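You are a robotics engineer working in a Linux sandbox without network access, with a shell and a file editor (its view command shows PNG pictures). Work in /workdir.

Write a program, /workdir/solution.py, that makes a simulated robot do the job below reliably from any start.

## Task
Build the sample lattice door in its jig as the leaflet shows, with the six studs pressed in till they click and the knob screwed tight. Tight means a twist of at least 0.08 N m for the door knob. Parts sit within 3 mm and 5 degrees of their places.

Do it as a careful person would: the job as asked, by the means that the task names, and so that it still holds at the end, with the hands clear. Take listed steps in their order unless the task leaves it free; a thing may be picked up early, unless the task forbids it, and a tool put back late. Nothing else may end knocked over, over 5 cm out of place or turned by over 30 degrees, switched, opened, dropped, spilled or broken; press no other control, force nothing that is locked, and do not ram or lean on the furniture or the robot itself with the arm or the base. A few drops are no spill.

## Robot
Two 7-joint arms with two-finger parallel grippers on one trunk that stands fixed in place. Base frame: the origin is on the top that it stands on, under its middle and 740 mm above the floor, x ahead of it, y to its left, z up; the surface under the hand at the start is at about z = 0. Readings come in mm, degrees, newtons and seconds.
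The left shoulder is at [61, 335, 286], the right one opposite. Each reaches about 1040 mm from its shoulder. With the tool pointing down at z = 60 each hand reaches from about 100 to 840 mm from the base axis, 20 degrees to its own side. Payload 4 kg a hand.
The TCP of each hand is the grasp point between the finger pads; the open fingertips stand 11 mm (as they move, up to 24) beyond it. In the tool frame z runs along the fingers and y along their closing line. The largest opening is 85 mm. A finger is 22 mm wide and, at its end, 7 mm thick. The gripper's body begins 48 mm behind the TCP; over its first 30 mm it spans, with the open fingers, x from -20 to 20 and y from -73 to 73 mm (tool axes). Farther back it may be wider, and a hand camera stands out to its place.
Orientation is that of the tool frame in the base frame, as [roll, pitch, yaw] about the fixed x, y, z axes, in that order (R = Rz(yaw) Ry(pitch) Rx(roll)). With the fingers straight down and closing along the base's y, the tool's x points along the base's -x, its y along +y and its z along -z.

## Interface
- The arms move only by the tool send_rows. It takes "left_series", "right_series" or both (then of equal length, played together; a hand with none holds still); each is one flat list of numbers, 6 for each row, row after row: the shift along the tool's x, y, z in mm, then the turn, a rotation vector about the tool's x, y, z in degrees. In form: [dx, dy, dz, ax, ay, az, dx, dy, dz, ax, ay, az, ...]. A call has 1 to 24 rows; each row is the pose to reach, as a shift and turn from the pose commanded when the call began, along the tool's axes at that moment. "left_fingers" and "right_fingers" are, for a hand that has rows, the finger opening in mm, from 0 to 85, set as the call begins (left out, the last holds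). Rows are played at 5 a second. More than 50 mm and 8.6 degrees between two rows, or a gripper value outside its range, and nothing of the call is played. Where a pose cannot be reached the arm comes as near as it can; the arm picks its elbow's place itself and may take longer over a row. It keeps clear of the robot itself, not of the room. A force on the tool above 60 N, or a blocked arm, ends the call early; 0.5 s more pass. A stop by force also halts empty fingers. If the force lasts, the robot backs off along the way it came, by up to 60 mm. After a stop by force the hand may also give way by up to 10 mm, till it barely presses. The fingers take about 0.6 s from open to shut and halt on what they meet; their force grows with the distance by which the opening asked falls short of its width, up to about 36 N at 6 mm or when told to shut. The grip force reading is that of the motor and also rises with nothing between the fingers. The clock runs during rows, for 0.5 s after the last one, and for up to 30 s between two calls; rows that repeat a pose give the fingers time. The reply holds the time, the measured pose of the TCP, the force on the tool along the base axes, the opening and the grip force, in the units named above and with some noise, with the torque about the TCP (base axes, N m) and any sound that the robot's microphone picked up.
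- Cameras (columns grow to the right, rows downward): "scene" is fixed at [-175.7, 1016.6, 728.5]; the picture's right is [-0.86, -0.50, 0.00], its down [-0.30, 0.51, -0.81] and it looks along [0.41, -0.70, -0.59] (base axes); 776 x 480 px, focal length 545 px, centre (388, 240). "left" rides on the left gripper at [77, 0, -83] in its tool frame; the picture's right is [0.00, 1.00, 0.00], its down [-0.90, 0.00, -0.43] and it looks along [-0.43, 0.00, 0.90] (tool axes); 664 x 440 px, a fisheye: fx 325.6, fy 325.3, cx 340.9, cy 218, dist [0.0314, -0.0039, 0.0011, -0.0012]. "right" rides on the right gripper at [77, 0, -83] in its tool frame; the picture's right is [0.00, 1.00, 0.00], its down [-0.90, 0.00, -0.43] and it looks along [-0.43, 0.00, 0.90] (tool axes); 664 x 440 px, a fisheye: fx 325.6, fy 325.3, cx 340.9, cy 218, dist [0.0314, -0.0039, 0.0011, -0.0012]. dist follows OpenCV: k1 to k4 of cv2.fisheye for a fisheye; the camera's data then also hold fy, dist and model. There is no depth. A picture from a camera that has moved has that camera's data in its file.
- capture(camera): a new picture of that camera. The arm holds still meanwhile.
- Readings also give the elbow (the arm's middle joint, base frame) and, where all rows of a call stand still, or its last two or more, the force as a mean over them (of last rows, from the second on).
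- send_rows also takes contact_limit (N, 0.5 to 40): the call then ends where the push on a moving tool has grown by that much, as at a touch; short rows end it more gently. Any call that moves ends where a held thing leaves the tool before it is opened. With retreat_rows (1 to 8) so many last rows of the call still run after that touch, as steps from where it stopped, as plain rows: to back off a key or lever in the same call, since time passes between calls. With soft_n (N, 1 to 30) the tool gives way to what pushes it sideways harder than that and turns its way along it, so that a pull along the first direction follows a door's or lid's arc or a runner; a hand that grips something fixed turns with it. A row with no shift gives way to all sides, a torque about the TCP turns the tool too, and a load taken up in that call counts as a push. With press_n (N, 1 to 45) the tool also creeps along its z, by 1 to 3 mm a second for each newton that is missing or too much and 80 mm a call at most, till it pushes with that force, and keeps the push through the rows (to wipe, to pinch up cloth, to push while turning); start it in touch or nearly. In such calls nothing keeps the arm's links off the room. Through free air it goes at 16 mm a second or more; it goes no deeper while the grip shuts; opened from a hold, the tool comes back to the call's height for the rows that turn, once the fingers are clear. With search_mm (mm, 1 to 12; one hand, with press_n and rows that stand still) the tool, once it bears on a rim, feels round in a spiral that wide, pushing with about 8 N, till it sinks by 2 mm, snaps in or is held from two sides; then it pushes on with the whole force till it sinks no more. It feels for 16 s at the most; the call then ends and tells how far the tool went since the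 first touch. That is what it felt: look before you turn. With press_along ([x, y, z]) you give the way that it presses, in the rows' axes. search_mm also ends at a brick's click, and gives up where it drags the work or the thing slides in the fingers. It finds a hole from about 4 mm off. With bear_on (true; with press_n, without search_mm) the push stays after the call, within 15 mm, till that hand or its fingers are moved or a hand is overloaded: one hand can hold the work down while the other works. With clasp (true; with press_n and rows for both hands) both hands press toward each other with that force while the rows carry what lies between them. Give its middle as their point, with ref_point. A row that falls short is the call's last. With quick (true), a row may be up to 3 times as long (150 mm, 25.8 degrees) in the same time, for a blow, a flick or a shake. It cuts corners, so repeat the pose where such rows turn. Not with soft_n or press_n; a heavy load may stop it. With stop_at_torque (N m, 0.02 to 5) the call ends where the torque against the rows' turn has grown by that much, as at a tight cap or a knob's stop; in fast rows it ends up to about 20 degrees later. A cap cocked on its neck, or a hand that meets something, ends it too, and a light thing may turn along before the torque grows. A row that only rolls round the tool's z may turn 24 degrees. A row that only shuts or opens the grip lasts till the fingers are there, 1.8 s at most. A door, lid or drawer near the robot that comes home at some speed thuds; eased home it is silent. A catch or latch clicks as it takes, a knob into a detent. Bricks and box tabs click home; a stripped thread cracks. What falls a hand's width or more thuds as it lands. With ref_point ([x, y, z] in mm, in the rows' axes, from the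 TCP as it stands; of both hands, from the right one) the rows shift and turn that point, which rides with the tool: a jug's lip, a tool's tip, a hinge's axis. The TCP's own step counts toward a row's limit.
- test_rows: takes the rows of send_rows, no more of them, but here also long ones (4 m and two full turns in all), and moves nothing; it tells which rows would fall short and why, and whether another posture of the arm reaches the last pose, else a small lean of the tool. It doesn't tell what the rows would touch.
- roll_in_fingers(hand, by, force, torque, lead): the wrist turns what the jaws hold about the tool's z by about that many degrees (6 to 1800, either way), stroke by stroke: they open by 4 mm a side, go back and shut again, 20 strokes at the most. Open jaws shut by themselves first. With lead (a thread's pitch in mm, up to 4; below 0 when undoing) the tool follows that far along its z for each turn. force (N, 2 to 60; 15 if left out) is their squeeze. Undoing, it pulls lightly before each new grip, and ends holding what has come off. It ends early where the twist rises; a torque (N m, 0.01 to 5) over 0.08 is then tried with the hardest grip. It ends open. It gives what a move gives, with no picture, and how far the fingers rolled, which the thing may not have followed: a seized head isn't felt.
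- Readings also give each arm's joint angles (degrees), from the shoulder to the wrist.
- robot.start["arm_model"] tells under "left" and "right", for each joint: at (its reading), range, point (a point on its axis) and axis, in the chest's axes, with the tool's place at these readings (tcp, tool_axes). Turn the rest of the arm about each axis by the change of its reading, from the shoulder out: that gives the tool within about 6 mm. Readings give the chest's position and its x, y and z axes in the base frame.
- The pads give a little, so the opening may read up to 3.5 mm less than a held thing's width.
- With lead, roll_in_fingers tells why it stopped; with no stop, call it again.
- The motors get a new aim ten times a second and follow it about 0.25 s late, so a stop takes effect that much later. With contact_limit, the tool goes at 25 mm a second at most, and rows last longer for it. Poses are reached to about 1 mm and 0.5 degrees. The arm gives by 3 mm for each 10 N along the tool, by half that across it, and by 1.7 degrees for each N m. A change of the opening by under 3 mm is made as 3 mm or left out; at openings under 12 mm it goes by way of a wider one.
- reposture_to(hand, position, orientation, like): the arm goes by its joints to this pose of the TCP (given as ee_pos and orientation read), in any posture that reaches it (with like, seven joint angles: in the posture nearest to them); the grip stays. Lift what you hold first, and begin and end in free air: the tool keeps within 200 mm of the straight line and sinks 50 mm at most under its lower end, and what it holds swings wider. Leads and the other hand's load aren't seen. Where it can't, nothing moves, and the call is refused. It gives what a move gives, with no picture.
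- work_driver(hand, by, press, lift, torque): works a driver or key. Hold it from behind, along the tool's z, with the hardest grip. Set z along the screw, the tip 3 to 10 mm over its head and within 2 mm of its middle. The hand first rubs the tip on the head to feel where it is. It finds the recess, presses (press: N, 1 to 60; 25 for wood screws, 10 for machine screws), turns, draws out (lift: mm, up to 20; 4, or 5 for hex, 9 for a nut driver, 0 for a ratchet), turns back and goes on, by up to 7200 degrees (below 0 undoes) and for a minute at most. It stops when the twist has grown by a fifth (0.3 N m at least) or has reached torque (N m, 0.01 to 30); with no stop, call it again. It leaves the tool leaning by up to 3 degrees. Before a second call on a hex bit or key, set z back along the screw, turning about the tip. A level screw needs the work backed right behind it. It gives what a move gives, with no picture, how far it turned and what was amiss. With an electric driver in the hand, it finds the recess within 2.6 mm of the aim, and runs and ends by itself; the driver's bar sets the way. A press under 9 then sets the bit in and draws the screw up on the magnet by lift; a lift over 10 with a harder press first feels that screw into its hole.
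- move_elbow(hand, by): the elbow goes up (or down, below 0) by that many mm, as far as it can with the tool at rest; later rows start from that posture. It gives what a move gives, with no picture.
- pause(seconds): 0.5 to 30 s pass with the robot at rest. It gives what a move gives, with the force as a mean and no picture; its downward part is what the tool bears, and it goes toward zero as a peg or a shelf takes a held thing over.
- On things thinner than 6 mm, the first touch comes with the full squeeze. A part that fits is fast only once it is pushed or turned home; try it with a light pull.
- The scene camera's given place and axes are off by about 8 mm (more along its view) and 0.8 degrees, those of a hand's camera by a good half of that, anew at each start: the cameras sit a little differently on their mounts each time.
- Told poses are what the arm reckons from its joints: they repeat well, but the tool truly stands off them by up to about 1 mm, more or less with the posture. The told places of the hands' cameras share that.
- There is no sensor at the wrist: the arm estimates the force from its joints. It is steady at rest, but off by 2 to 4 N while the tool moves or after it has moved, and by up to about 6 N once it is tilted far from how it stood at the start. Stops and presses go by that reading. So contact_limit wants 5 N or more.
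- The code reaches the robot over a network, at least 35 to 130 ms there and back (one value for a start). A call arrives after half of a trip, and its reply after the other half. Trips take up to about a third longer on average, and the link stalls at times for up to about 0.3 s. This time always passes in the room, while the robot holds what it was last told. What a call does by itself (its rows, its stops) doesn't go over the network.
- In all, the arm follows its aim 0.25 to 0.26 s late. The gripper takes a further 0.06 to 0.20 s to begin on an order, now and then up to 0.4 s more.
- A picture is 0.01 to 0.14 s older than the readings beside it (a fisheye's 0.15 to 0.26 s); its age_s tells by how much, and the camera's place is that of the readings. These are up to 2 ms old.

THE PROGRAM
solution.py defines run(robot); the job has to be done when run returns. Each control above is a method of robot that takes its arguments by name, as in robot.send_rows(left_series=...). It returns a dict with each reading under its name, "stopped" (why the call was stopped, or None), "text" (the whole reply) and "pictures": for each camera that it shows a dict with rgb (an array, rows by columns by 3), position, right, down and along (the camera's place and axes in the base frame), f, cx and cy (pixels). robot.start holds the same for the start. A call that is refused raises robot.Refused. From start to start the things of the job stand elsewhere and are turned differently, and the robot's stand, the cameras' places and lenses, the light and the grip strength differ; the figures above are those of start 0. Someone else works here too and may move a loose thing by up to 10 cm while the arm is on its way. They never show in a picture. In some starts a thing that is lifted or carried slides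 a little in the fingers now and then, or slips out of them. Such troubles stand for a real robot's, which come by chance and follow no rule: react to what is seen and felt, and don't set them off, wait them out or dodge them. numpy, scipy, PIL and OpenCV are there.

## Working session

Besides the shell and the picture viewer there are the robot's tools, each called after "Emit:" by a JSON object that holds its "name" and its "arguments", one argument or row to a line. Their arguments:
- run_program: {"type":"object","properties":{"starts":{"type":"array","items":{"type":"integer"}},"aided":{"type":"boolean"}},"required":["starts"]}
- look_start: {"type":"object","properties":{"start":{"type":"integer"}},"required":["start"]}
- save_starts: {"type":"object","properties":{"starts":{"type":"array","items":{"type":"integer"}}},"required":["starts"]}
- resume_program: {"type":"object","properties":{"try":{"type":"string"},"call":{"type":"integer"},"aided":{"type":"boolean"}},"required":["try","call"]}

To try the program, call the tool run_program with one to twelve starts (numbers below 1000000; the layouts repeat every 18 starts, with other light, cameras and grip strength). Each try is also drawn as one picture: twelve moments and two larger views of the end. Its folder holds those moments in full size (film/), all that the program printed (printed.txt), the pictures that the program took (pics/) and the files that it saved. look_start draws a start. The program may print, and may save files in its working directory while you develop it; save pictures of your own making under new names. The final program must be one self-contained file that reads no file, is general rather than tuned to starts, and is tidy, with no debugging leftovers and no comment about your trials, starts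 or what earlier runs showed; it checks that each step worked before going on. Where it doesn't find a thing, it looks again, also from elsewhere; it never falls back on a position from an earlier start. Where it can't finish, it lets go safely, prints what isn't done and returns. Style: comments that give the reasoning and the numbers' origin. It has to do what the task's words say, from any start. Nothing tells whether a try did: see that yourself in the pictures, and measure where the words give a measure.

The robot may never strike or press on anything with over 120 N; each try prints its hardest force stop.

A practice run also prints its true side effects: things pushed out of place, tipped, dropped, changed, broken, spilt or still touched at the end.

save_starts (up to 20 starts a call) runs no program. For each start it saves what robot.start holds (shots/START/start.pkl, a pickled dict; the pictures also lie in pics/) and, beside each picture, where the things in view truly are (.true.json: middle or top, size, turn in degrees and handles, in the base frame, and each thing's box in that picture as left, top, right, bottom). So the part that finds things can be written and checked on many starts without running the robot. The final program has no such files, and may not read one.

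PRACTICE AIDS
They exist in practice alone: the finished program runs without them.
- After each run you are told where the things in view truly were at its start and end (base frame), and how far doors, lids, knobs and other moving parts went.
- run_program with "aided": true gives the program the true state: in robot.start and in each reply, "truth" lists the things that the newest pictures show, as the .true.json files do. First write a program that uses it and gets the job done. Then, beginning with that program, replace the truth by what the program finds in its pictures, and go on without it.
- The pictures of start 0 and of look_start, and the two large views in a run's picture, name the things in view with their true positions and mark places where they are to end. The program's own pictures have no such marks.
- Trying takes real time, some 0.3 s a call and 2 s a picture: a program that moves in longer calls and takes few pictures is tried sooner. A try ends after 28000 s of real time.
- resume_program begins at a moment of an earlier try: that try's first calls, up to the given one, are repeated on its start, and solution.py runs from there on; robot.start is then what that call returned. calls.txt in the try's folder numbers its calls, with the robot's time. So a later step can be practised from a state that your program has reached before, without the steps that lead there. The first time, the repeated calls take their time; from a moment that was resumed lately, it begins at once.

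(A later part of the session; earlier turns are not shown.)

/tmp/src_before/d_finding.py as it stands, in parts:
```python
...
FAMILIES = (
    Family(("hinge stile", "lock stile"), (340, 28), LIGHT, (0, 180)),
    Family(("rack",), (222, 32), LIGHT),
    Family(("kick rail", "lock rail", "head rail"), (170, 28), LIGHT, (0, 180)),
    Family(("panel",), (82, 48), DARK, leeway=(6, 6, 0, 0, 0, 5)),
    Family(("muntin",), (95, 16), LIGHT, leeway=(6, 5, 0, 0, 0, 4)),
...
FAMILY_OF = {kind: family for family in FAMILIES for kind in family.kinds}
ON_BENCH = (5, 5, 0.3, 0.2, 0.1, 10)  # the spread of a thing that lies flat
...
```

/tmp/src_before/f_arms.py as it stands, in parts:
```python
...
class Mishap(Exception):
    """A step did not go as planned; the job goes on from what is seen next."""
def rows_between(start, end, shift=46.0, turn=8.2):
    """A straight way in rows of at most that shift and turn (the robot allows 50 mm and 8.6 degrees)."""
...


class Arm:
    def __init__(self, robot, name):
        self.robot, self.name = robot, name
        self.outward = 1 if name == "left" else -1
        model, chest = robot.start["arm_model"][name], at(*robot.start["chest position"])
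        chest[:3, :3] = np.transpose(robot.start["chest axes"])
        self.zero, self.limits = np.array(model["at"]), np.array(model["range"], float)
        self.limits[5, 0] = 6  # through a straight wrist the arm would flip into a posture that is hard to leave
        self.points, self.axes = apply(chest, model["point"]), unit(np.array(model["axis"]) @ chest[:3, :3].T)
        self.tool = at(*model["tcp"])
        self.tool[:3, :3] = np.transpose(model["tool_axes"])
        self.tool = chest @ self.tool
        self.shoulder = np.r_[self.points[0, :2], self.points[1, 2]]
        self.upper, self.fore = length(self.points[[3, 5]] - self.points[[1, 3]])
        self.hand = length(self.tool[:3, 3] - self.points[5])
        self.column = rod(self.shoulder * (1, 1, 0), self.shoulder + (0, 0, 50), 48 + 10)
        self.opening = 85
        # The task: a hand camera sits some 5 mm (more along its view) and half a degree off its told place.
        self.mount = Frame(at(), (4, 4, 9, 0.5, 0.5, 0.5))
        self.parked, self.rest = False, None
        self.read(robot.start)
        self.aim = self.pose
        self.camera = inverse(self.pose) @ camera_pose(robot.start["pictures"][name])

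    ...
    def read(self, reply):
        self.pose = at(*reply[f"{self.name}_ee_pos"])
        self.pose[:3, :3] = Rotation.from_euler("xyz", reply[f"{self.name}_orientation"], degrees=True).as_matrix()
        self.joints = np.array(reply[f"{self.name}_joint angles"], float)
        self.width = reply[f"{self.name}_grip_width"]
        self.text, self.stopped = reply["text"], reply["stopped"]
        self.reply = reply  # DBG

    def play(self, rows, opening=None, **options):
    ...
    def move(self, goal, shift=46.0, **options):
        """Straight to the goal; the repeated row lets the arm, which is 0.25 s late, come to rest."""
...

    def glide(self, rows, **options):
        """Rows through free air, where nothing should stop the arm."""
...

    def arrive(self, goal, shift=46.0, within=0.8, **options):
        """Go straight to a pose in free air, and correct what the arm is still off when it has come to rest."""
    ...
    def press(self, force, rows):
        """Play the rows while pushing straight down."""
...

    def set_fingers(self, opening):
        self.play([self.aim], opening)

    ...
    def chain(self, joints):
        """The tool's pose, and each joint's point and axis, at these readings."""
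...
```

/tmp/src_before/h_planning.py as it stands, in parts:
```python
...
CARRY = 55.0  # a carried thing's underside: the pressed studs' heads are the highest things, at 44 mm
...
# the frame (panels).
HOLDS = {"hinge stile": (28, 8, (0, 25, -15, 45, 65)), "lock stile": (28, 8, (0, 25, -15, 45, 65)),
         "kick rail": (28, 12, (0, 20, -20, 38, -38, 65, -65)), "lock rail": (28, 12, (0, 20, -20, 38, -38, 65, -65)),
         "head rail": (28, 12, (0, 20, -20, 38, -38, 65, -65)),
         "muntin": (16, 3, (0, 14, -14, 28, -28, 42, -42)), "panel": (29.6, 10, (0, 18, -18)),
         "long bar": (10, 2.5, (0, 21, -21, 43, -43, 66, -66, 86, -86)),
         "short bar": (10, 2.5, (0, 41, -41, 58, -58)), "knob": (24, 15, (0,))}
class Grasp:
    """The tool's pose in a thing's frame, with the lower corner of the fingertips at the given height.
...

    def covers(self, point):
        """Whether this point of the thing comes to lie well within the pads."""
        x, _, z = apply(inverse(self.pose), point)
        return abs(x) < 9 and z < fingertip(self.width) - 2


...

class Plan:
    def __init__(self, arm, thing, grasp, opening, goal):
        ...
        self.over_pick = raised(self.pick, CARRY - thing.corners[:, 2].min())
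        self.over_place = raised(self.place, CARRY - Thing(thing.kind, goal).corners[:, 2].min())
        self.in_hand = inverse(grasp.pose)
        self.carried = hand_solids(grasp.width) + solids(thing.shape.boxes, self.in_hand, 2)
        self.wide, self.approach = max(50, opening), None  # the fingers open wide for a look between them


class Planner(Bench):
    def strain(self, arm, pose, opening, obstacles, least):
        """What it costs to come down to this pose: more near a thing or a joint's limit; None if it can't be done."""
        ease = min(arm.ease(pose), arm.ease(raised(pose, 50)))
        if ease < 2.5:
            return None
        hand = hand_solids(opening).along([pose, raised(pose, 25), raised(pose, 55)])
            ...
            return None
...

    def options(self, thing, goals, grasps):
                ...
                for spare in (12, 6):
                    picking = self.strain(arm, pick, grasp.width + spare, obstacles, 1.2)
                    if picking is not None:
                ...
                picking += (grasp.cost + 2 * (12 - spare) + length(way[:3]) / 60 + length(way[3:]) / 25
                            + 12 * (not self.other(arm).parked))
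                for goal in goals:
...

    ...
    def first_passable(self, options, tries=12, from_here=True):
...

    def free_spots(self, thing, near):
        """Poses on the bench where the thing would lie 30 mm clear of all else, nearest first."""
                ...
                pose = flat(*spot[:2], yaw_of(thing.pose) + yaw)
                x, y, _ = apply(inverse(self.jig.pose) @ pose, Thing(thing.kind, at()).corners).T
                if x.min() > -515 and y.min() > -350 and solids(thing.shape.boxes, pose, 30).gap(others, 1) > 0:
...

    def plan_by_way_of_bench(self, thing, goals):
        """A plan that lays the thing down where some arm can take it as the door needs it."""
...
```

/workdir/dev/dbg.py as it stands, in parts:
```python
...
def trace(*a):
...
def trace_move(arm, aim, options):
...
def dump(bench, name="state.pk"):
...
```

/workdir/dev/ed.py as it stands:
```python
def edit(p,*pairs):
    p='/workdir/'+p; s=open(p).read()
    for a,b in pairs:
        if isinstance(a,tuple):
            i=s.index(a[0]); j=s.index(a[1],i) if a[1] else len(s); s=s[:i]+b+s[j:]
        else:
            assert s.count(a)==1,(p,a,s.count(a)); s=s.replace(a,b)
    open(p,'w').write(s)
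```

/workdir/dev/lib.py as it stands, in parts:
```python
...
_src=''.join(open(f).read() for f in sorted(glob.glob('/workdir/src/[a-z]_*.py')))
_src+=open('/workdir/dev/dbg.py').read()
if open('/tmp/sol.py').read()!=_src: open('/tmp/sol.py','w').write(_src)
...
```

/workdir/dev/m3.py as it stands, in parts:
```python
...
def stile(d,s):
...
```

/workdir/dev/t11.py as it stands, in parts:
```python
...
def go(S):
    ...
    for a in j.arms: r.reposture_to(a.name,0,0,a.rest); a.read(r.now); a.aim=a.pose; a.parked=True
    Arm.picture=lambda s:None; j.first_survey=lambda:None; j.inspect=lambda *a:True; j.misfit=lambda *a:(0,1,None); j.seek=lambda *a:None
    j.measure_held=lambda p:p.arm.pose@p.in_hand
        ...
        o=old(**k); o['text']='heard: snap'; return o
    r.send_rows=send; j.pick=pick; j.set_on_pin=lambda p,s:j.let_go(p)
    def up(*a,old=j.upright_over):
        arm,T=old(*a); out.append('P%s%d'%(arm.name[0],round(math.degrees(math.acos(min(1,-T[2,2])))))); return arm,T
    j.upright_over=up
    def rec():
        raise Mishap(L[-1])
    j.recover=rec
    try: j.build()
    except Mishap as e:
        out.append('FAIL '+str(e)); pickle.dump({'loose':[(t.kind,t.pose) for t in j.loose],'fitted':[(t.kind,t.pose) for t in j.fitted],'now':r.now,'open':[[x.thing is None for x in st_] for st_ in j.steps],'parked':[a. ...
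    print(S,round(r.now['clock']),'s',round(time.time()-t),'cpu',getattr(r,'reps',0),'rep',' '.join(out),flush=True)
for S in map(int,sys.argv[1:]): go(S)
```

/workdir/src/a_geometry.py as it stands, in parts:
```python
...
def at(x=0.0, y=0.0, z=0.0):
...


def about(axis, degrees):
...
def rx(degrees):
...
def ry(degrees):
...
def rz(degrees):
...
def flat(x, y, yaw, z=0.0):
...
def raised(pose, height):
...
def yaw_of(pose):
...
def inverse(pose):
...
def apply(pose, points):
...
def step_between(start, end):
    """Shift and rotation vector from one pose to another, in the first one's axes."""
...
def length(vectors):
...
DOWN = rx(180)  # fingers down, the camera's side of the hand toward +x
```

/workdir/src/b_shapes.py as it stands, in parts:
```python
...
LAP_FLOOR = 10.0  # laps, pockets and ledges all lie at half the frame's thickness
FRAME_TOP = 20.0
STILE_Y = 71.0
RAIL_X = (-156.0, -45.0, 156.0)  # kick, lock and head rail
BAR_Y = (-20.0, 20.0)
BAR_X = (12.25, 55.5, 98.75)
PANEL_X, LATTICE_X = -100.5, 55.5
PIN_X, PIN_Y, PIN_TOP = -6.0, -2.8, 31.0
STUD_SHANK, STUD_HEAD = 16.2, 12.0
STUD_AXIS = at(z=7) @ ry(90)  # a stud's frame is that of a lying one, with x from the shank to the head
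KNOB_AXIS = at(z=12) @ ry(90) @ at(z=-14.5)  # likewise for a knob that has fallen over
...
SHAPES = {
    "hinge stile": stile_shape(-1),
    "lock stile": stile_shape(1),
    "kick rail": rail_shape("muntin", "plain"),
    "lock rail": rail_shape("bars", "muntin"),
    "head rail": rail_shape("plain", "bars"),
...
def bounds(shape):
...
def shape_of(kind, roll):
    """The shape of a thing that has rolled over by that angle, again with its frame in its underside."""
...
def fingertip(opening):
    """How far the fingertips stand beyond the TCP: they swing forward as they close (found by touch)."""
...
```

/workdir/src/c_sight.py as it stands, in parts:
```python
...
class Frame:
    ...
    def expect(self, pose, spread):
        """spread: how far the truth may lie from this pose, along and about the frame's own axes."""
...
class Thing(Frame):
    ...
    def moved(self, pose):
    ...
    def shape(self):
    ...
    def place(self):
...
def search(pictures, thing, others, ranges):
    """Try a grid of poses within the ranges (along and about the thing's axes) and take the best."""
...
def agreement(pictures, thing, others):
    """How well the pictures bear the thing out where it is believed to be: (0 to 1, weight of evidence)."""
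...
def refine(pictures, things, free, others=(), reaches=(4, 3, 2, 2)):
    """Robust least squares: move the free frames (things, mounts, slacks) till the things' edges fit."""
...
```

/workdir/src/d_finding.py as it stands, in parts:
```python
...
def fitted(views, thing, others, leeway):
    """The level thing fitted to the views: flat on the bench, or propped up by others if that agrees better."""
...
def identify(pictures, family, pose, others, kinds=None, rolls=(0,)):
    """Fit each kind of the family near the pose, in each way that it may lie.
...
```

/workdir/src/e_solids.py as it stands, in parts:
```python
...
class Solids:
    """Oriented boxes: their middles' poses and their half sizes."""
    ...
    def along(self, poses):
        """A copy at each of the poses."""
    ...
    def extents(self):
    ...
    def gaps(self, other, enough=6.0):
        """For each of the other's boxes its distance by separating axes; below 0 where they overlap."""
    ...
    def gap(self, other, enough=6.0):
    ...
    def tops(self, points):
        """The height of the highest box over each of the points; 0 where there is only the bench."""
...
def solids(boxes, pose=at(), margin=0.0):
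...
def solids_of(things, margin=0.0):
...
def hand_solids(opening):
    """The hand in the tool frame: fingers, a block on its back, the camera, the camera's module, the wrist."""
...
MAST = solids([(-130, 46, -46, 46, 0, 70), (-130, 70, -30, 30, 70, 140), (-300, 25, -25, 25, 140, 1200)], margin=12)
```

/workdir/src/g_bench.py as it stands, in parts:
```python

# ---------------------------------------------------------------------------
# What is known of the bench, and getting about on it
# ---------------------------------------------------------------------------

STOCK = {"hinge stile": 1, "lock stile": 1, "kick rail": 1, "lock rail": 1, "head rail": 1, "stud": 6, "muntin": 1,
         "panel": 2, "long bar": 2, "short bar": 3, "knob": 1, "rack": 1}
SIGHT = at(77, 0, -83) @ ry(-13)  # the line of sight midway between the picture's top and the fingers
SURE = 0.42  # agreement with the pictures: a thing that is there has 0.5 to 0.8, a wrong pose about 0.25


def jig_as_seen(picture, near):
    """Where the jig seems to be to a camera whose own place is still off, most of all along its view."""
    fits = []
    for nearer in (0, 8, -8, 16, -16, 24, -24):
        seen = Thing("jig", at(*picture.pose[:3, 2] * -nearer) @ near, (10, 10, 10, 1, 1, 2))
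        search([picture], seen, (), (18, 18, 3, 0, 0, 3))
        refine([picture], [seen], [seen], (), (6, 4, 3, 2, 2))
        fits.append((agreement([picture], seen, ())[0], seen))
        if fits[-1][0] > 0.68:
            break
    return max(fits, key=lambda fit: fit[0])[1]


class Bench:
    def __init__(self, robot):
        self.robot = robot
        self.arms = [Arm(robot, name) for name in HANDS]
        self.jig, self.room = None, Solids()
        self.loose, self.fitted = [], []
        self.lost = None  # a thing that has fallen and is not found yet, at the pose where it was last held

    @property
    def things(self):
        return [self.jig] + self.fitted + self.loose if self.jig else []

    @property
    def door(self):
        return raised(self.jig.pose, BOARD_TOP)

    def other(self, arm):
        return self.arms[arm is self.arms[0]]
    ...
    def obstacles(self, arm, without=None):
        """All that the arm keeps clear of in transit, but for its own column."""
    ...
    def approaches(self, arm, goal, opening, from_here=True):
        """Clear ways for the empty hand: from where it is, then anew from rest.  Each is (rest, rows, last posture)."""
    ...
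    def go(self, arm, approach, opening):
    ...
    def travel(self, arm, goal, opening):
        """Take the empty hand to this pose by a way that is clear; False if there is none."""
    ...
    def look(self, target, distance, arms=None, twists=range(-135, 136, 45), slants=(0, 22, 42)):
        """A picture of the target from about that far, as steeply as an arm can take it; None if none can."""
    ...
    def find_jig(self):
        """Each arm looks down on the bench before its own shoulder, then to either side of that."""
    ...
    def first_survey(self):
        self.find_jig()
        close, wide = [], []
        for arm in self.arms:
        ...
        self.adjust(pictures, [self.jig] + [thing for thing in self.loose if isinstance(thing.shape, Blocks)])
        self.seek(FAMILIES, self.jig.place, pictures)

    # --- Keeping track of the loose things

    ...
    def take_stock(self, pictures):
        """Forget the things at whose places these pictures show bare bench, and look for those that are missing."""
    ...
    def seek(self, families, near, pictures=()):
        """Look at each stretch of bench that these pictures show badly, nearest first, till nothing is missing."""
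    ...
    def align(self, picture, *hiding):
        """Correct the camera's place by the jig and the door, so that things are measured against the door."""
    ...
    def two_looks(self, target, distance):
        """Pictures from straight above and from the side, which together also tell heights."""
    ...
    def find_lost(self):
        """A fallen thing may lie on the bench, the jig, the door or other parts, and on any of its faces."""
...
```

```bash
cd /workdir && python3 - <<'E'
import sys; sys.path.insert(0,'dev')
from ed import edit
edit('src/f_arms.py',
('''        self.parked, self.rest = False, None
''','''        self.parked, self.rest, self.clicks = False, None, 0
'''),
('''        self.reply = reply  # DBG
''','''        self.clicks += any(sound in self.text.partition("heard")[2] for sound in ("snap", "click"))
        self.reply = reply  # DBG
'''),
('''    def set_fingers(self''','''    def rub(self, force, centre, reach):
        """Press lightly and go round in a widening spiral, so that a part drops in as it passes its place."""
        rows = []
        for i in range(24):
            radius, angle = reach * min(1, (i + 3) / 12) * (i < 22), i * 2 * math.pi / 7
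            sway = flat(radius * math.cos(angle), radius * math.sin(angle), radius / 4 * math.sin(i * 1.4))
            rows.append(at(*centre) @ sway @ at(*-centre) @ self.aim)
        self.press(force, rows)

    def lift(self, height, shift=15.0, **options):
        self.glide(rows_between(self.aim, raised(self.aim, height), shift), **options)

    def set_fingers(self'''))
edit('src/h_planning.py',
(('    def covers(self','class Plan:'),'''    def covers(self, *point):
        """Whether this point of the thing comes to lie well within the pads."""
        x, _, z = apply(inverse(self.taking), point)
        return abs(x) < 9 and z < fingertip(self.width) - 2


def stud_grasp(way, x, y, turn, pitch, roll):
    """A lying stud held by its "head", "shank" or "ends", or None if the pads would miss that."""
    skew = abs((turn + 45) % 90 - 45)
    width, cost = {"head": (13.6, abs(x - 3)), "shank": (5.6, 50), "ends": (27.5, 30)}[way]
    grasp = Grasp(width, 1.3 + (width / 2 + 10) * abs(math.sin(math.radians(roll))), x, y, turn, pitch, cost + skew, roll)
    held = {"head": grasp.covers(1.5, 0, 7) or grasp.covers(5.5, 0, 7),
            "shank": grasp.covers(-6, 0, 7) and apply(inverse(grasp.taking), (0, 0, 7))[0] ** 2 > 12.5 ** 2,
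            "ends": grasp.covers(12, 0, 7) and grasp.covers(-16, 0, 7)}
    return grasp if held[way] else None


@functools.lru_cache(None)
def odd_stud_grasps():
    """Many more holds, spread at random, for a stud that lies close to a wall or at the end of the reach."""
    random, grasps = np.random.default_rng(0), []
    for _ in range(2500):
        skew, pitch, roll, shift = random.uniform(-1, 1, 4) * (1, 45, 10, 1) * (1, *random.integers(0, 2, 2), 1)
        turn = 180 * random.integers(2)
        grasps += [stud_grasp("head", 2 + 11 * shift, 0, turn + 16 * skew, pitch, roll),
                   stud_grasp("ends", -2.1, 8 * shift, turn + 90 + 24 * skew, pitch / 2, 0),
                   stud_grasp("shank", -14 + 2 * shift, 0, turn + 8 * skew, pitch / 4, 0) if abs(shift) < 0.3 else None]
    return [grasp for grasp in grasps if grasp]


@functools.lru_cache(None)
def grasps_for(kind, roll, to_fit):
    """to_fit: the thing goes straight into the door, and not just to a handier spot on the bench."""
    # A lying stud or knob is taken leaning toward its head, so that the camera is on top once it hangs
    # upright.  The pads cover the head's straight part and leave 8 mm or more of the shank free.
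    if kind == "stud" and to_fit:
        return [Grasp(13.6, 1.3, x, pitch=-lean, cost=lean / 2) for x, lean in ((5.4, 18), (2.0, 30), (-0.3, 45))]
    if kind == "knob" and roll and to_fit:
        return [Grasp(24, 4, x, pitch=-lean, cost=lean / 2) for x, lean in ((6, 18), (4, 30), (2, 45))]
    if kind == "stud":
        return list(filter(None, (stud_grasp("head", x, 0, turn, pitch, 0) for x in (3, -3, 9, -7)
                                  for turn in (0, 180) for pitch in (0, 20, -20, 40, -40, 55, -55))))
    width, tips, places = HOLDS[kind]
    if roll:
        _, width, height = np.ptp(bounds(shape_of(kind, roll)), axis=0)
        width, tips, places = (24, 4, (5,)) if kind == "knob" else (min(width, 20 + 8 * (roll == 180)), height / 4, places)
    turns = range(0, 360, 30) if kind == "knob" and not roll else (0, 180)
    leans = [(pitch, 0) for pitch in (0, 10, -10, 20, -20, 32, -32, 45, -45)] + [(0, 10), (0, -10)] * (width > 25)
    grasps = [Grasp(width, tips, x, 0, turn, pitch, abs(x) / 3, lean) for x in places for turn in turns for pitch, lean in leans]
    if kind == "panel" and not to_fit:
        grasps += [Grasp(63.6, 8, 0, 0, turn + 90, pitch, 10, lean) for turn in turns for pitch, lean in leans]
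    return grasps


'''),
('''"hinge stile": (28, 8, (0, 25, -15, 45, 65)), "lock stile": (28, 8, (0, 25, -15, 45, 65)),''','''"hinge stile": (28, 8, (0, 25, -15, 45, 65)), "lock stile": (28, 8, (0, 25, -15, 45, 65, -85)),'''),
("CARRY - Thing(thing.kind, goal).corners","CARRY - thing.moved(goal).corners"),
('''        self.wide, self.approach = max(50, opening), None  # the fingers open wide for a look between them
''','''        self.wide = max(50, opening)  # the fingers open wide for a look between them
        self.approach = self.seat = None
'''),
('''class Planner(Bench):
''','''class Planner(Bench):
    def __init__(self, robot):
        super().__init__(robot)
        self.setbacks = collections.Counter()  # how often an arm has failed with a grasp

'''),
('''                            + 12 * (not self.other(arm).parked))''','''                            + 12 * (not self.other(arm).parked) + 20 * self.setbacks[arm, grasp])'''),
('''                    picking = self.strain(arm, pick, grasp.width + spare, obstacles, 1.2)''','''                    picking = self.strain(arm, pick, grasp.width + spare, obstacles, 1)'''),
("Thing(thing.kind, at()).corners).T","thing.moved(at()).corners).T"),
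(('    def plan_by_way_of_bench',None),'''    def takers(self, thing):
        """The grasps with which some arm can lift the thing from where it lies, the best first."""
        options = self.options(thing, [thing.pose], grasps_for(thing.kind, thing.roll, False))
        if thing.kind == "stud" and (not options or options[0][0] > 50):
            options = sorted(options + self.options(thing, [thing.pose], odd_stud_grasps()), key=lambda option: option[0])
        return list(dict.fromkeys(plan.grasp for _, plan in options))[:30]

    def plan_by_way_of_bench(self, thing, goals):
        """A plan that lays the thing down where some arm can take it as the door needs it."""
        takers, stops = self.takers(thing), []
        self.loose.remove(thing)
        try:
            for spot in itertools.islice(self.free_spots(thing, (thing.place + goals[0][:3, 3]) / 2), 600 * bool(takers)):
                onward = self.options(thing.moved(spot), goals, grasps_for(thing.kind, thing.roll, True)[:44])
                there = onward and self.options(thing, [spot], takers)
                if there:
                    stops.append((there[0][0] + 2 * onward[0][0], there, onward))
                    if len(stops) == 30:
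                        break
            for _, there, onward in sorted(stops, key=lambda stop: stop[0])[:10]:
                plan = self.first_passable(onward, 3, False) and self.first_passable(there, 3)
                if plan:
                    return plan
        finally:
            self.loose.append(thing)
        return None

    def plan_to_roll_over(self, thing):
        """A plan that lets go of a wooden part low over the bench and tipped so far that it falls on its next face."""
        takers, middle = self.takers(thing)[:8], bounds(thing.shape)[1][2] / 2
        # A flat part topples at 55 degrees at the most.  Tipped by 65, the hand needs some 40 mm of height.
        tipped = at(z=middle) @ rx(-math.copysign(65, thing.roll)) @ at(z=-middle)
        spots = list(itertools.islice(self.free_spots(thing, thing.place), 160))
        for height in (25, 32, 39, 46, 53):
            plan = self.first_passable(self.options(thing, [raised(spot, height) @ tipped for spot in spots], takers))
            if plan:
                return plan
        return None

    def way_out(self, thing):
        """A shift along the bench that takes a hemmed-in part to where the fingers fit beside it, or None."""
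        others = solids_of(other for other in self.things if other is not thing) + self.room + MAST
        body, start = solids(thing.shape.boxes), thing.pose
        allowed = np.minimum(0, body.along(start).gaps(others, 1) - 1)
        for distance, bearing in itertools.product((15, 30, 50), range(0, 360, 45)):
            shift = at(*apply(rz(yaw_of(start) + bearing), (distance, 0, 0)))
            if (body.along(rows_between(start, shift @ start, 5)).gaps(others, 1) >= allowed).all():
                thing.pose = shift @ start
                takers, thing.pose = self.takers(thing), start
                if len(takers) > 3:
                    return shift
        return None
'''))
open('src/i_job.py','w').write('''

# ---------------------------------------------------------------------------
# Handling the parts
# ---------------------------------------------------------------------------

class Seat:
    """A part's place in the door's frame.  depth: how far it sinks between other things on its way there."""

    def __init__(self, kind, pose, depth, turns=(0,)):
        self.kind, self.pose, self.depth, self.turns = kind, pose, depth, turns
        self.thing, self.fast = None, kind not in ("stud", "knob")


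def leaflet_steps():
    """The seats, step by step as the leaflet numbers them (its step 1 is the jig itself)."""
    either, any_way = (0, 180), range(0, 360, 15)
    return [
        [Seat("hinge stile", at(y=STILE_Y), 4), Seat("lock stile", at(y=-STILE_Y), 4)],
        [Seat(kind, flat(x, 0, 90), 10) for kind, x in zip(("kick rail", "lock rail", "head rail"), RAIL_X)],
        [Seat("stud", at(x, y, FRAME_TOP), STUD_SHANK, any_way) for y in (STILE_Y, -STILE_Y) for x in RAIL_X],
        [Seat("muntin", at(PANEL_X, 0, LAP_FLOOR), 10, either)],
        [Seat("panel", at(PANEL_X, y, LAP_FLOOR), 12, either) for y in (32.5, -32.5)],
        [Seat("long bar", at(LATTICE_X, y, LAP_FLOOR), 10, either) for y in BAR_Y],
        [Seat("short bar", flat(x, 0, 90, LAP_FLOOR), 12, either) for x in BAR_X],
        [Seat("knob", at(PIN_X, PIN_Y - STILE_Y, FRAME_TOP), PIN_TOP - FRAME_TOP, range(0, 360, 30))],
    ]


STUD_HANGS = 9.5  # a stud is let go that far over its seat, with the pads' lowest corner 2 mm over the rail
THREAD = 5.5  # the knob's thread meets the pin's that far over the stile; its pitch is 1 mm


class Handler(Planner):
    def __init__(self, robot):
        super().__init__(robot)
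        self.held = None  # the plan whose thing is in the fingers

    # --- Looking closely

    def inspect(self, thing, picture, kinds):
        """Measure a loose thing and its neighbours anew, for someone may have moved them."""
        self.take_stock([picture])
        if thing not in self.loose:
            raise Mishap(f"the {thing.kind} is not where it was")
        for other in self.loose:
            if other is not thing and solids_of([other]).gap(solids_of([thing]), 40) < 40:
                seen, quality, _ = self.refit(other, [picture], [other.kind])
                if quality > SURE and seen.pose[:3, 0] @ other.pose[:3, 0] > 0:
                    other.expect(seen.pose, seen.spread)
        # Rails and stiles differ by a few pockets, each worth about 4 in evidence.  In doubt, look from more sides.
        pictures = [picture]
        for twists in ((45, 90, 0), (-90, -135, 180), (135, -45), None):
            seen, quality, lead = self.refit(thing, pictures, kinds)
            trace("inspected", seen.kind, step_between(thing.pose, seen.pose), quality, lead)  # DBG
            if not twists or (quality > SURE and (lead > 6 or len(FAMILY_OF[thing.kind].kinds) == 1)):
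                break
            pictures += filter(None, [self.look(thing.place, 190, twists=twists)])
        if quality <= SURE:
            self.loose.remove(thing)
            self.lost = thing
            raise Mishap(f"the {thing.kind} does not lie as it did")
        thing.kind = seen.kind
        thing.expect(seen.pose, seen.spread)

    def refit(self, thing, pictures, kinds):
        rest = [other for other in self.things if other is not thing]
        return identify(pictures, FAMILY_OF[thing.kind], thing.pose, rest, kinds, [thing.roll])

    def measure_held(self, plan):
        """The held thing's pose against the door, from one picture that shows them both, and its agreement."""
        arm, thing = plan.arm, plan.thing
        picture = arm.picture()
        thing.pose = arm.pose @ plan.in_hand
        self.align(picture, thing)
        tool = picture.told @ picture.slack.pose @ inverse(arm.camera)
        # The pads fix the thing across them; along them it may have slid and tipped.
        across, fits = np.abs(plan.in_hand[1, :3]) > 0.9, []
        for leeway in (7, 20):
            seen = thing.moved(tool @ plan.in_hand)
            search([picture], seen, (), np.r_[leeway * ~across, 0.85 * leeway * across])
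            seen.expect(seen.pose, np.r_[np.where(across, 0.5, 3), np.where(across, 3, 0.6)])
            refine([picture], [seen], [seen], (), (3, 2, 2))
            fits.append((agreement([picture], seen, ())[0] - leeway / 200, seen.pose))
            if fits[-1][0] > SURE:
                break
        quality, thing.pose = max(fits + [(0.25, tool @ plan.in_hand)], key=lambda fit: fit[0])
        trace("in hand", step_between(inverse(plan.grasp.pose), inverse(tool) @ thing.pose).round(2).tolist(), quality)  # DBG
        plan.in_hand = inverse(tool) @ thing.pose
        return thing.pose

    def misfit(self, thing, pictures):
        """How far the worst corner of a thing lies from where it belongs; infinite if it isn't seen near there."""
        others = [other for other in self.things if other is not thing]
        seen = Thing(thing.kind, thing.pose, (1.5, 1.5, 3, 1, 2, 1) if isinstance(thing.shape, Blocks) else (2,) * 6)
        search(pictures, seen, others, (2, 2, 4, 0, 3, 0))
        refine(pictures, [seen], [seen], others, (3, 2, 2))
        quality, error = agreement(pictures, seen, others)[0], length(seen.corners - thing.corners).max()
        trace("misfit", thing.kind, step_between(thing.pose, seen.pose).round(2).tolist(), error, quality)  # DBG
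        return error if quality > SURE else math.inf

    # --- Taking and carrying

    def pick(self, plan):
        arm, thing = plan.arm, plan.thing
        arm.arrive(raised(plan.pick, 22), 20, opening=plan.opening)
        arm.move(plan.pick, 5, contact_limit=7)
        if arm.pose[2, 3] > plan.pick[2, 3] + 2:
            raise Mishap(f"the fingers met something on their way down to the {thing.kind}")
        arm.set_fingers(0)
        gripped = abs(arm.width - plan.grasp.width) < 3.5
        # A long part that someone has pushed along its length feels the same, so it takes a look to tell.
        if gripped and isinstance(thing.shape, Blocks) and self.setbacks[arm, plan.grasp] < 2:
            picture, seen = arm.picture(), Thing(thing.kind, arm.pose @ plan.in_hand, (3, 1, 1, 1, 2, 1), thing.roll)
            search([picture], seen, (), (6, 1, 2, 0, 0, 0))
            refine([picture], [seen], [seen], (), (3, 2))
            gripped = agreement([picture], seen, ())[0] > 0.36
            trace("gripped", agreement([picture], seen, ())[0])  # DBG
        if not gripped:
            arm.set_fingers(max(plan.opening, arm.width + 4))
            raise Mishap(f"the fingers did not close on the {thing.kind} as they should")
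        self.loose.remove(thing)
        self.held = plan
        self.carry(rows_between(arm.aim, plan.over_pick, 15))

    def holding(self):
        arm = self.held.arm
        return abs(arm.width - self.held.grasp.width) < 4.5 and "left the tool" not in arm.text

    def carry(self, rows):
        self.held.arm.glide(rows)
        self.check_hold()

    def check_hold(self):
        if not self.holding():
            raise Mishap(f"the {self.held.thing.kind} is no longer held")

    def carry_over(self, plan):
        arm = plan.arm
        # Gently, so that a part that slips out of the fingers does not tumble far.
        route = arm.route(arm.joints, arm.aim, plan.over_place, plan.carried, self.obstacles(arm), 28)
        if not route:
            raise Mishap(f"there is no way for the {plan.thing.kind}")
        maybe_drop(self, plan, route[0])  # DBG
        self.carry(route[0])

    def let_go(self, plan, spare):
        """Open by no more than the neighbours allow, and back away upward."""
        arm = plan.arm
        plan.thing.pose = arm.pose @ plan.in_hand
        arm.set_fingers(plan.grasp.width + spare)
        self.held, self.lost = None, plan.thing
        arm.lift(16, 6)
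        arm.lift(max(5, plan.over_place[2, 3] - arm.aim[2, 3]), 25, opening=plan.wide)

    def lay_down(self, plan):
        arm = plan.arm
        if plan.goal[2, 2] < 0.9:
            arm.move(raised(plan.place, 4), 6, contact_limit=7)
            self.let_go(plan, 8)
            return self.find_lost()
        arm.move(raised(plan.place, 16), 20)
        self.check_hold()
        arm.move(raised(plan.place, -2), 3, contact_limit=5)
        self.check_hold()
        self.let_go(plan, 8)
        plan.thing.expect(plan.goal, ON_BENCH)
        self.loose.append(plan.thing)
        self.lost = None

    # --- Fitting

    def line_up(self, plan, clear):
        """Bring the held thing that far over its goal, by sight.  Gives the aim, and the TCP's height, at the goal."""
        arm = plan.arm
        for _ in range(3):
            seen = self.measure_held(plan)
            change = step_between(seen, raised(plan.goal, clear))
            aim, level = (plan.goal @ inverse(seen) @ pose for pose in (arm.aim, arm.pose))
            self.carry(rows_between(arm.aim, raised(aim, clear), 12))
            if length(change[:3]) < 1.2 and length(change[3:]) < 1:
                break
        return aim, level[2, 3]

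    def lower(self, plan, aim, level):
        """Go down till something is felt.  Gives the height that is left."""
        plan.arm.move(aim, 2.5, contact_limit=5)
        self.check_hold()
        trace("lowered", plan.arm.pose[2, 3] - level)  # DBG
        return plan.arm.pose[2, 3] - level

    def insert(self, plan):
        """Lower a wooden part into its laps or pockets, which leave it about 0.4 mm all round, or the knob on its pin."""
        arm, seat = plan.arm, plan.seat
        rests = THREAD + 1 if seat.kind == "knob" else 0
        for attempt in range(4):
            aim, level = self.line_up(plan, seat.depth + 5)
            if self.lower(plan, raised(aim, -2), level) > rests + 1:
                arm.rub(6, plan.goal[:3, 3], 1.5 + attempt / 2)
                self.check_hold()
                trace("rubbed", arm.pose[2, 3] - level)  # DBG
            if arm.pose[2, 3] < level + rests + 1.5:
                return self.let_go(plan, 10 if rests else 4.5)
            self.carry(rows_between(arm.aim, raised(arm.aim, seat.depth + 6), 6))
        raise Mishap(f"the {seat.kind} does not go into its place")

    def insert_stud(self, plan):
        """The stud's point leads it in from 1.5 mm off; failing that, try round about."""
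        arm = plan.arm
        for shift in ((0, 0), (0, 0), (1.5, 0), (-1.5, 0), (0, 1.5), (0, -1.5)):
            aim, level = self.line_up(plan, 14)
            if self.lower(plan, at(*shift) @ aim, level) < 2.5:
                return self.let_go(plan, 10)
            self.carry(rows_between(arm.aim, raised(arm.aim, 9), 5))
        raise Mishap("the stud does not find its hole")

    # --- Work with the shut fingertips

    def touch(self, point, over=14):
        """Bring the shut fingertips of some hand down on this point.  Gives the arm, and its pose if they were on it."""
        options, things = [], solids_of(self.things)
        for arm, tilt, turn in itertools.product(self.arms, (0, 6, -6, 12, -12, 20, -20), range(0, 360, 30)):
            pose = at(*point) @ Grasp(0, 0, turn=turn, pitch=tilt).pose
            strain = self.strain(arm, raised(pose, 4), 0, arm.fixtures + arm.column + things, 1)
            if strain is not None:
                way = step_between(arm.pose, pose)
                options.append((strain + 1.5 * abs(tilt) + length(way[3:]) / 20 + 12 * (not self.other(arm).parked), arm, pose))
        for _, arm, pose in sorted(options, key=lambda option: option[0])[:20]:
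            if self.travel(arm, raised(pose, over + 16), 0):
                arm.arrive(raised(pose, over), 20, 1.2)
                arm.move(raised(pose, -7), 3, contact_limit=5)
                trace("touched", arm.pose[2, 3] - pose[2, 3], round(math.degrees(math.acos(min(1, -pose[2, 2])))))  # DBG
                return arm, pose
        raise Mishap("no arm gets over the spot")

    def top_of(self, thing, x):
        point = apply(thing.pose, (x, 0, 0))
        return np.r_[point[:2], solids_of([thing]).tops(point[None])]

    def press_home(self, thing):
        """Feel toward both ends whether a wooden part lies as low as it should, and rub it in where it doesn't."""
        reach, sound = 0.6 * bounds(thing.shape)[1][0], 0
        for x in (reach, -reach) * 2:
            arm, pose = self.touch(self.top_of(thing, x), 20)
            height = arm.pose[2, 3] - pose[2, 3]
            if 1.5 < height < 11:
                arm.rub(8, thing.place, 2)
                sound, height = 0, arm.pose[2, 3] - pose[2, 3]
                trace("rubbed", height)  # DBG
            arm.lift(30)
            sound = sound + 1 if abs(height) < 1.8 else 0
            if sound == 2 or not -4 < height < 11:
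                break
        return sound == 2

    def drag(self, thing, shift):
        """The fingertips grip wood better than the bench does."""
        arm, _ = self.touch(self.top_of(thing, 25 * ("stile" in thing.kind)))
        arm.press(7, [arm.aim] * 3)
        arm.press(7, rows_between(arm.aim, shift @ arm.aim, 4))
        arm.lift(40, 8)
        thing.expect(shift @ thing.pose, ON_BENCH)

    def press_stud(self, seat):
        """Push the head down till it clicks; push fits take 5 to 45 N."""
        clicks = sum(arm.clicks for arm in self.arms)
        arm, _ = self.touch(apply(self.door @ seat.pose, (0, 0, STUD_HEAD)))
        for force in (20, 32, 45, 45):
            arm.press(force, [arm.aim] * 7)
            seat.fast = sum(arm.clicks for arm in self.arms) > clicks
            if seat.fast:
                break
        trace("stud pressed", force, seat.fast)  # DBG
        arm.lift(35)
        if not seat.fast:
            raise Mishap("a stud does not click")

    # --- The knob

    def reach_round(self, head):
        """Bring an open hand down round the knob's head, as nearly along the pin as an arm can be there."""
        options = []
        for arm, lean, side in itertools.product(self.arms, range(8), range(0, 360, 30)):
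            # The pads bear on the head 4.5 mm from their tips.
            poses = [at(*head) @ rz(side) @ ry(lean) @ rz(turn) @ DOWN @ at(z=4.5 - fingertip(24)) for turn in range(0, 360, 30)]
            ease = min(arm.ease(poses[0]), arm.ease(raised(poses[0], -THREAD)), arm.ease(raised(poses[0], 35)))
            if ease > 1.8 and (lean or not side) and hand_solids(38).along(poses).gap(arm.fixtures + arm.column) > 0:
                options += [(10 * lean + max(0, 20 - ease) + length(step_between(arm.pose, pose)[3:]) / 60, arm, pose)
                            for pose in poses]
        for _, arm, pose in sorted(options, key=lambda option: option[0])[:40]:
            for approach in self.approaches(arm, raised(pose, 35), 36):
                if abs(approach[2][6]) < 120:
                    self.go(arm, approach, 36)
                    arm.arrive(raised(pose, 20), 20)
                    arm.move(pose, 5, contact_limit=7)
                    if arm.pose[2, 3] > pose[2, 3] + 2:
                        raise Mishap("the fingers met something on their way down to the knob")
                    return arm, pose
        raise Mishap("no arm gets round the knob")

    def tighten(self, seat):
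        """Roll the knob in the fingers till the twist rises, then feel that it has come down on the stile."""
        arm, pose = self.reach_round(apply(self.door @ seat.pose, (0, 0, 19.5 + 4)))
        # A leaning hand creeps off the knob, so it is set back after every few strokes.
        angle = 720.0 if pose[2, 2] < -0.9999 else 240.0
        for call in range(round(10 * 360 / angle)):
            arm.read(self.robot.roll_in_fingers(hand=arm.name, by=angle, force=15.0, torque=TWIST, lead=1.0))
            arm.aim, arm.opening, reason = arm.pose, arm.width, arm.text.partition("stopped:")[2]
            trace_move(arm, pose, {})  # DBG
            if reason:
                break
            twist = step_between(pose, arm.pose)[5]
            arm.move(raised(pose @ rz(twist), -min(4, (call + 1) * angle / 360)), 3, contact_limit=7)
        arm.set_fingers(36)
        arm.lift(35, 8)
        if "rose to the torque" not in reason:
            raise Mishap("the knob does not get tight")
        arm, pose = self.touch(apply(self.door @ seat.pose, (0, 0, bounds(SHAPES["knob"])[1][2])))
        # The flat of leaning fingertips meets the dome after their corner has passed it.
        seat.fast = arm.pose[2, 3] < pose[2, 3] + 1.5 - 9 * length(pose[:2, 2])
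        arm.lift(30)
        if not seat.fast:
            raise Mishap("the knob is not yet down on the stile")
''')
edit('src/i_job.py',('''its pitch is 1 mm
''','''its pitch is 1 mm
TWIST = 0.2  # N m: the task asks for 0.08, and the arm reads a twist only to about 0.1
'''))
open('src/j_job.py','w').write('''

# ---------------------------------------------------------------------------
# The job
# ---------------------------------------------------------------------------

class Job(Handler):
    def __init__(self, robot):
        super().__init__(robot)
        self.steps = leaflet_steps()
        self.plan = None  # the plan under way

    def goals_for(self, seat, thing):
        """The poses in which the fingers may let go of the thing."""
        hanging = at(z=STUD_HANGS) @ inverse(STUD_AXIS) if seat.kind == "stud" else inverse(KNOB_AXIS) if thing.roll else at()
        return [self.door @ seat.pose @ rz(turn) @ hanging for turn in seat.turns]

    def choose(self, seats, things):
        """The easiest plan that brings one of the things to one of the seats, or else nearer to that; or None."""
        options, rolled = [], []
        for thing in things:
            # The seat of its own kind, or else of a kind that it may turn out to be on a closer look.
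            for seat in sorted(seats, key=lambda seat: seat.kind != thing.kind)[:1]:
                thing.kind = seat.kind
                if thing.roll and isinstance(thing.shape, Blocks):
                    rolled.append(thing)
                else:
                    plans = self.options(thing, self.goals_for(seat, thing), grasps_for(thing.kind, thing.roll, True))
                    options.append((plans, thing, seat))
        # A thing that lies on top of others goes first, for it may be in the way.
        options.sort(key=lambda entry: (entry[1].place[2] < 3, entry[0][0][0] if entry[0] else math.inf))
        for thing in rolled:
            plan = self.plan_to_roll_over(thing)
            if plan:
                return plan
        for plans, thing, seat in options:
            plan = self.first_passable(plans)
            if plan:
                plan.seat = seat
                return plan
            plan = thing.place[2] >= 3 and self.plan_by_way_of_bench(thing, self.goals_for(seat, thing))
            if plan:
                return plan
        return next(filter(None, (self.plan_by_way_of_bench(thing, self.goals_for(seat, thing))
                                  for _, thing, seat in options)), None)

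    def make_room(self, things):
        """No arm can take any of these: make sure that this is so by a fresh look, and drag one out."""
        thing = things[0]
        self.loose.remove(thing)
        self.loose.append(thing)
        picture = self.look(thing.place, 190)
        if picture:
            self.inspect(thing, picture, [thing.kind])
        shift = isinstance(thing.shape, Blocks) and not self.takers(thing) and self.way_out(thing)
        if shift is None or shift is False:
            raise Mishap(f"no arm can take a {thing.kind} to its place")
        self.drag(thing, shift)

    def fit_next(self, seats):
        """Take one more part to one of these seats, or to a spot on the bench from which that can be done."""
        family = FAMILY_OF[seats[0].kind]
        if not any(thing.kind in family.kinds for thing in self.loose):
            self.find_lost() if self.lost else self.seek([family], self.plan.pick[:3, 3] if self.plan else self.jig.place)
        things = [thing for thing in self.loose if thing.kind in family.kinds]
        if not things:
            raise Mishap(f"no {seats[0].kind} is to be seen")
        plan = self.choose(seats, things)
        if plan:
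            self.plan, things = plan, [plan.thing]
            trace("PLAN", plan.thing.kind, plan.arm.name, "seat" if plan.seat else "detour", plan.thing.place, plan.grasp.pose[:3, 3], plan.grasp.cost)  # DBG
            self.go(plan.arm, plan.approach, plan.wide)
            self.inspect(plan.thing, plan.arm.picture(), sorted({seat.kind for seat in seats}))
            plan = self.choose(seats, things)
        if not plan:
            return self.make_room(things)
        self.plan = plan
        self.go(plan.arm, plan.approach, plan.wide)
        self.pick(plan)
        self.carry_over(plan)
        if not plan.seat:
            return self.lay_down(plan)
        self.insert_stud(plan) if plan.seat.kind == "stud" else self.insert(plan)
        if not self.confirm(plan, plan.arm.picture()):
            self.find_lost()
            raise Mishap(f"the {plan.seat.kind} does not sit in its place")

    def confirm(self, plan, picture):
        """Enter the plan's thing as fitted if it is seen in its seat; where the look leaves doubt, feel."""
        seat = plan.seat
        pose = {"stud": raised(plan.goal, -STUD_HANGS), "knob": raised(self.door @ seat.pose, THREAD)}.get(seat.kind, plan.goal)
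        thing = Thing(seat.kind, pose)
        self.align(picture, thing)
        error = self.misfit(thing, [picture])
        # One picture tells heights to about 2 mm.  A stud or knob that stands there at all is in its hole or on its pin.
        if not (error < 2.2 or self.press_home(thing) if isinstance(thing.shape, Blocks) else error < 6):
            return False
        seat.thing, self.lost = thing, None
        self.fitted.append(thing)
        return True

    def recover(self):
        """After a mishap: raise the hands clear, find what has fallen, and lay down what is still held."""
        plan, fallen = self.held, self.held and not self.holding()
        if fallen:
            plan.thing.pose = plan.arm.pose @ plan.in_hand
            self.held, self.lost = None, plan.thing
            trace("DROPPED", plan.thing.kind, plan.thing.place)  # DBG
            plan.arm.set_fingers(plan.opening)
        for arm in self.arms:
            lowest = hand_solids(arm.opening).along(arm.pose)
            lowest = (lowest.poses[:, 2, 3] - lowest.extents[:, 2]).min()
            if lowest < CARRY + 20:
                arm.move(raised(arm.aim, CARRY + 22 - lowest), 10)
        if fallen:
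            over_seat = plan.seat and length(plan.thing.place[:2] - plan.goal[:2, 3]) < 8
            picture = over_seat and self.look(plan.goal[:3, 3], 170)
            if not (picture and self.confirm(plan, picture)):
                self.find_lost()
        elif plan:
            self.put_aside(plan)

    def put_aside(self, plan):
        arm = plan.arm
        for spot in itertools.islice(self.free_spots(plan.thing, arm.pose[:3, 3]), 200):
            aside = Plan(arm, plan.thing, plan.grasp, plan.opening, spot)
            fixed = arm.fixtures + arm.column + solids_of(self.things)
            if self.strain(arm, aside.place, plan.grasp.width + 8, fixed, 1) is not None and arm.route(
                    arm.joints, arm.aim, aside.over_place, aside.carried, self.obstacles(arm)):
                self.carry_over(aside)
                return self.lay_down(aside)
        # With no way to a free spot, it is set down on whatever is below.
        arm.move(raised(arm.aim, -120), 4, contact_limit=5)
        self.let_go(plan, 8)
        self.find_lost()

    def persist(self, done, action, tries):
        """Go on with the action till the step is done, and recover from whatever goes wrong on the way."""
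        mishap = None
        for _ in range(tries):
            try:
                if mishap:
                    self.recover()
                mishap = None
                if not done():
                    action()
                if done():
                    return
            except Exception as error:  # a refused call or a failed fit is no more a reason to give up than a slip
                print("Trying again:", error)
                trace("MISHAP", error if isinstance(error, Mishap) else traceback.format_exc())  # DBG
                mishap = error
                if self.plan and "left the tool" not in str(error):
                    self.setbacks[self.plan.arm, self.plan.grasp] += 1
        raise Mishap(mishap or "no headway is made")

    def fasten(self, seat):
        """Press a stud in or screw the knob on.  If that fails, see whether it is still there."""
        try:
            self.press_stud(seat) if seat.kind == "stud" else self.tighten(seat)
        except Mishap:
            self.recover()
            pictures = self.two_looks(seat.thing.place, 190)
            if pictures and self.misfit(seat.thing, pictures) > 9:
                self.fitted.remove(seat.thing)
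                self.lost, seat.thing = seat.thing, None
            raise

    def advance(self, seats):
        empty = [seat for seat in seats if not seat.thing]
        self.fit_next(empty) if empty else self.fasten(next(seat for seat in seats if not seat.fast))

    def check_door(self):
        """A last look at all the parts, from two sides."""
        pictures = self.two_looks(self.door[:3, 3], 260)
        for picture in pictures:
            self.align(picture)
        for seat in itertools.chain(*self.steps):
            if seat.kind == "knob":
                seat.thing.pose = self.door @ seat.pose
            error = self.misfit(seat.thing, pictures)
            if not (error < 3 or self.press_home(seat.thing) if isinstance(seat.thing.shape, Blocks) else error < 6):
                print(f"In doubt: a {seat.kind} does not seem to sit in its place")

    def build(self):
        self.persist(lambda: self.surveyed, self.first_survey, 3)
        dump(self)  # DBG
        for seats in self.steps:
            # Each part may need a detour and fastening, with as many tries again for mishaps and some to spare.
            self.persist(lambda: all(seat.thing and seat.fast for seat in seats), lambda: self.advance(seats), 5 * len(seats) + 8)
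        self.check_door()

    def stand_down(self):
        """Leave nothing in the fingers, and the hands clear of the bench."""
        def park():
            for arm in self.arms * bool(self.jig):
                self.park(arm)

        self.recover()
        self.persist(lambda: not self.jig or all(arm.parked for arm in self.arms), park, 3)


def run(robot):
    job = Job(robot)
    for part in (job.build, job.stand_down):
        try:
            part()
        except (Mishap, robot.Refused) as mishap:
            print("Stopped:", mishap)
    undone = [seat.kind + (" (not fast)" if seat.thing else "")
              for seat in itertools.chain(*job.steps) if not (seat.thing and seat.fast)]
    print("Not done: " + ", ".join(undone) if undone else "The door is built.")
''')
edit('src/g_bench.py',
("        self.jig, self.room = None, Solids()\n","        self.jig, self.room, self.surveyed = None, Solids(), False\n"),
("        self.find_jig()\n        close","        if not self.jig:\n            self.find_jig()\n        close"),
("        self.seek(FAMILIES, self.jig.place, pictures)\n","        self.seek(FAMILIES, self.jig.place, pictures)\n        self.surveyed = True\n"))
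open('dev/dbg.py','a').write('''def maybe_drop(job, plan, rows): pass
''')
edit('dev/t11.py',
(("    Arm.picture=","    sf=Arm"),'''    Arm.picture=lambda s:None; j.surveyed=True; j.inspect=lambda *a:True; j.misfit=lambda *a:0; j.seek=j.align=j.check_door=lambda *a:None
    j.measure_held=lambda p:p.arm.pose@p.in_hand; j.lower=lambda p,aim,l:(p.arm.move(aim),0)[1]; sol.agreement=lambda *a:(1,1); sol.search=sol.refine=lambda *a:None
'''),
(("    r.send_rows=send","    def rec():"),'''    r.send_rows=send; j.pick=pick
    def up(*a,old=j.touch):
        arm,T=old(*a); out.append('P%s%d'%(arm.name[0],round(math.degrees(math.acos(min(1,-T[2,2])))))); return arm,T
    def rr(*a,old=j.reach_round):
        arm,T=old(*a); out.append('K%s%d'%(arm.name[0],round(math.degrees(math.acos(min(1,-T[2,2])))))); return arm,T
    j.touch=up; j.reach_round=rr; r.roll_in_fingers=lambda **k:dict(r.now,text='stopped: rose to the torque')
    def persist(done,action,n):
        for i in range(n):
            if done(): return
            action()
    j.persist=persist
'''))
E
cd dev; python3 -c "import lib" && ./dry.sh 5 6 15 | cut -c1-420
```

```text
6 332 s 51 cpu 3 rep lo:r0/0 hi:l0/10 he:l0/10 ki:l0/10 lo:l0/10 st:l5/18 st:l5/18 st:l0/45 st*:l-2/9 st:l5/18 st*:l-2/10 st:l5/18 FAIL no arm can take a stud to its place
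5 599 s 93 cpu 4 rep hi:l0/0 lo:l0/0 ki:l0/0 lo:l0/0 he:l0/10 st*:l2/20 st:l5/18 st*:l2/20 st:l2/30 st*:l3/0 st:l5/18 st*:l2/20 st:l5/18 st*:l9/0 st:l5/18 st*:l-2/0 st:l5/18 Pl0 Pl0 Pl0 Pl0 Pl0 Pl20 mu:l0/10 pa:l0/10 pa:l0/32 lo:l0/20 lo:l0/45 sh:l0/20 sh:l-41/32 FAIL no arm can take a short bar to its place
15 618 s 47 cpu 7 rep lo:l0/20 hi:l0/0 ki:l0/0 lo:l0/0 he:l0/10 st:l5/18 st:l2/30 st:l5/18 st:l5/18 st*:l2/20 st:l5/18 st*:l-2/0 st:l5/18 Pl0 Pl0 Pl0 Pl0 Pl6 Pr0 mu:l0/0 pa:l0/0 pa:l18/0 lo:l0/10 lo:l0/20 sh:l0/10 sh:l0/20 sh:r0/0 kn:r0/20 Kl4 FAIL PLAN knob right seat [ 340.  -105.8    0.2] [ 7.3  4.2 41.9] 10.0
```

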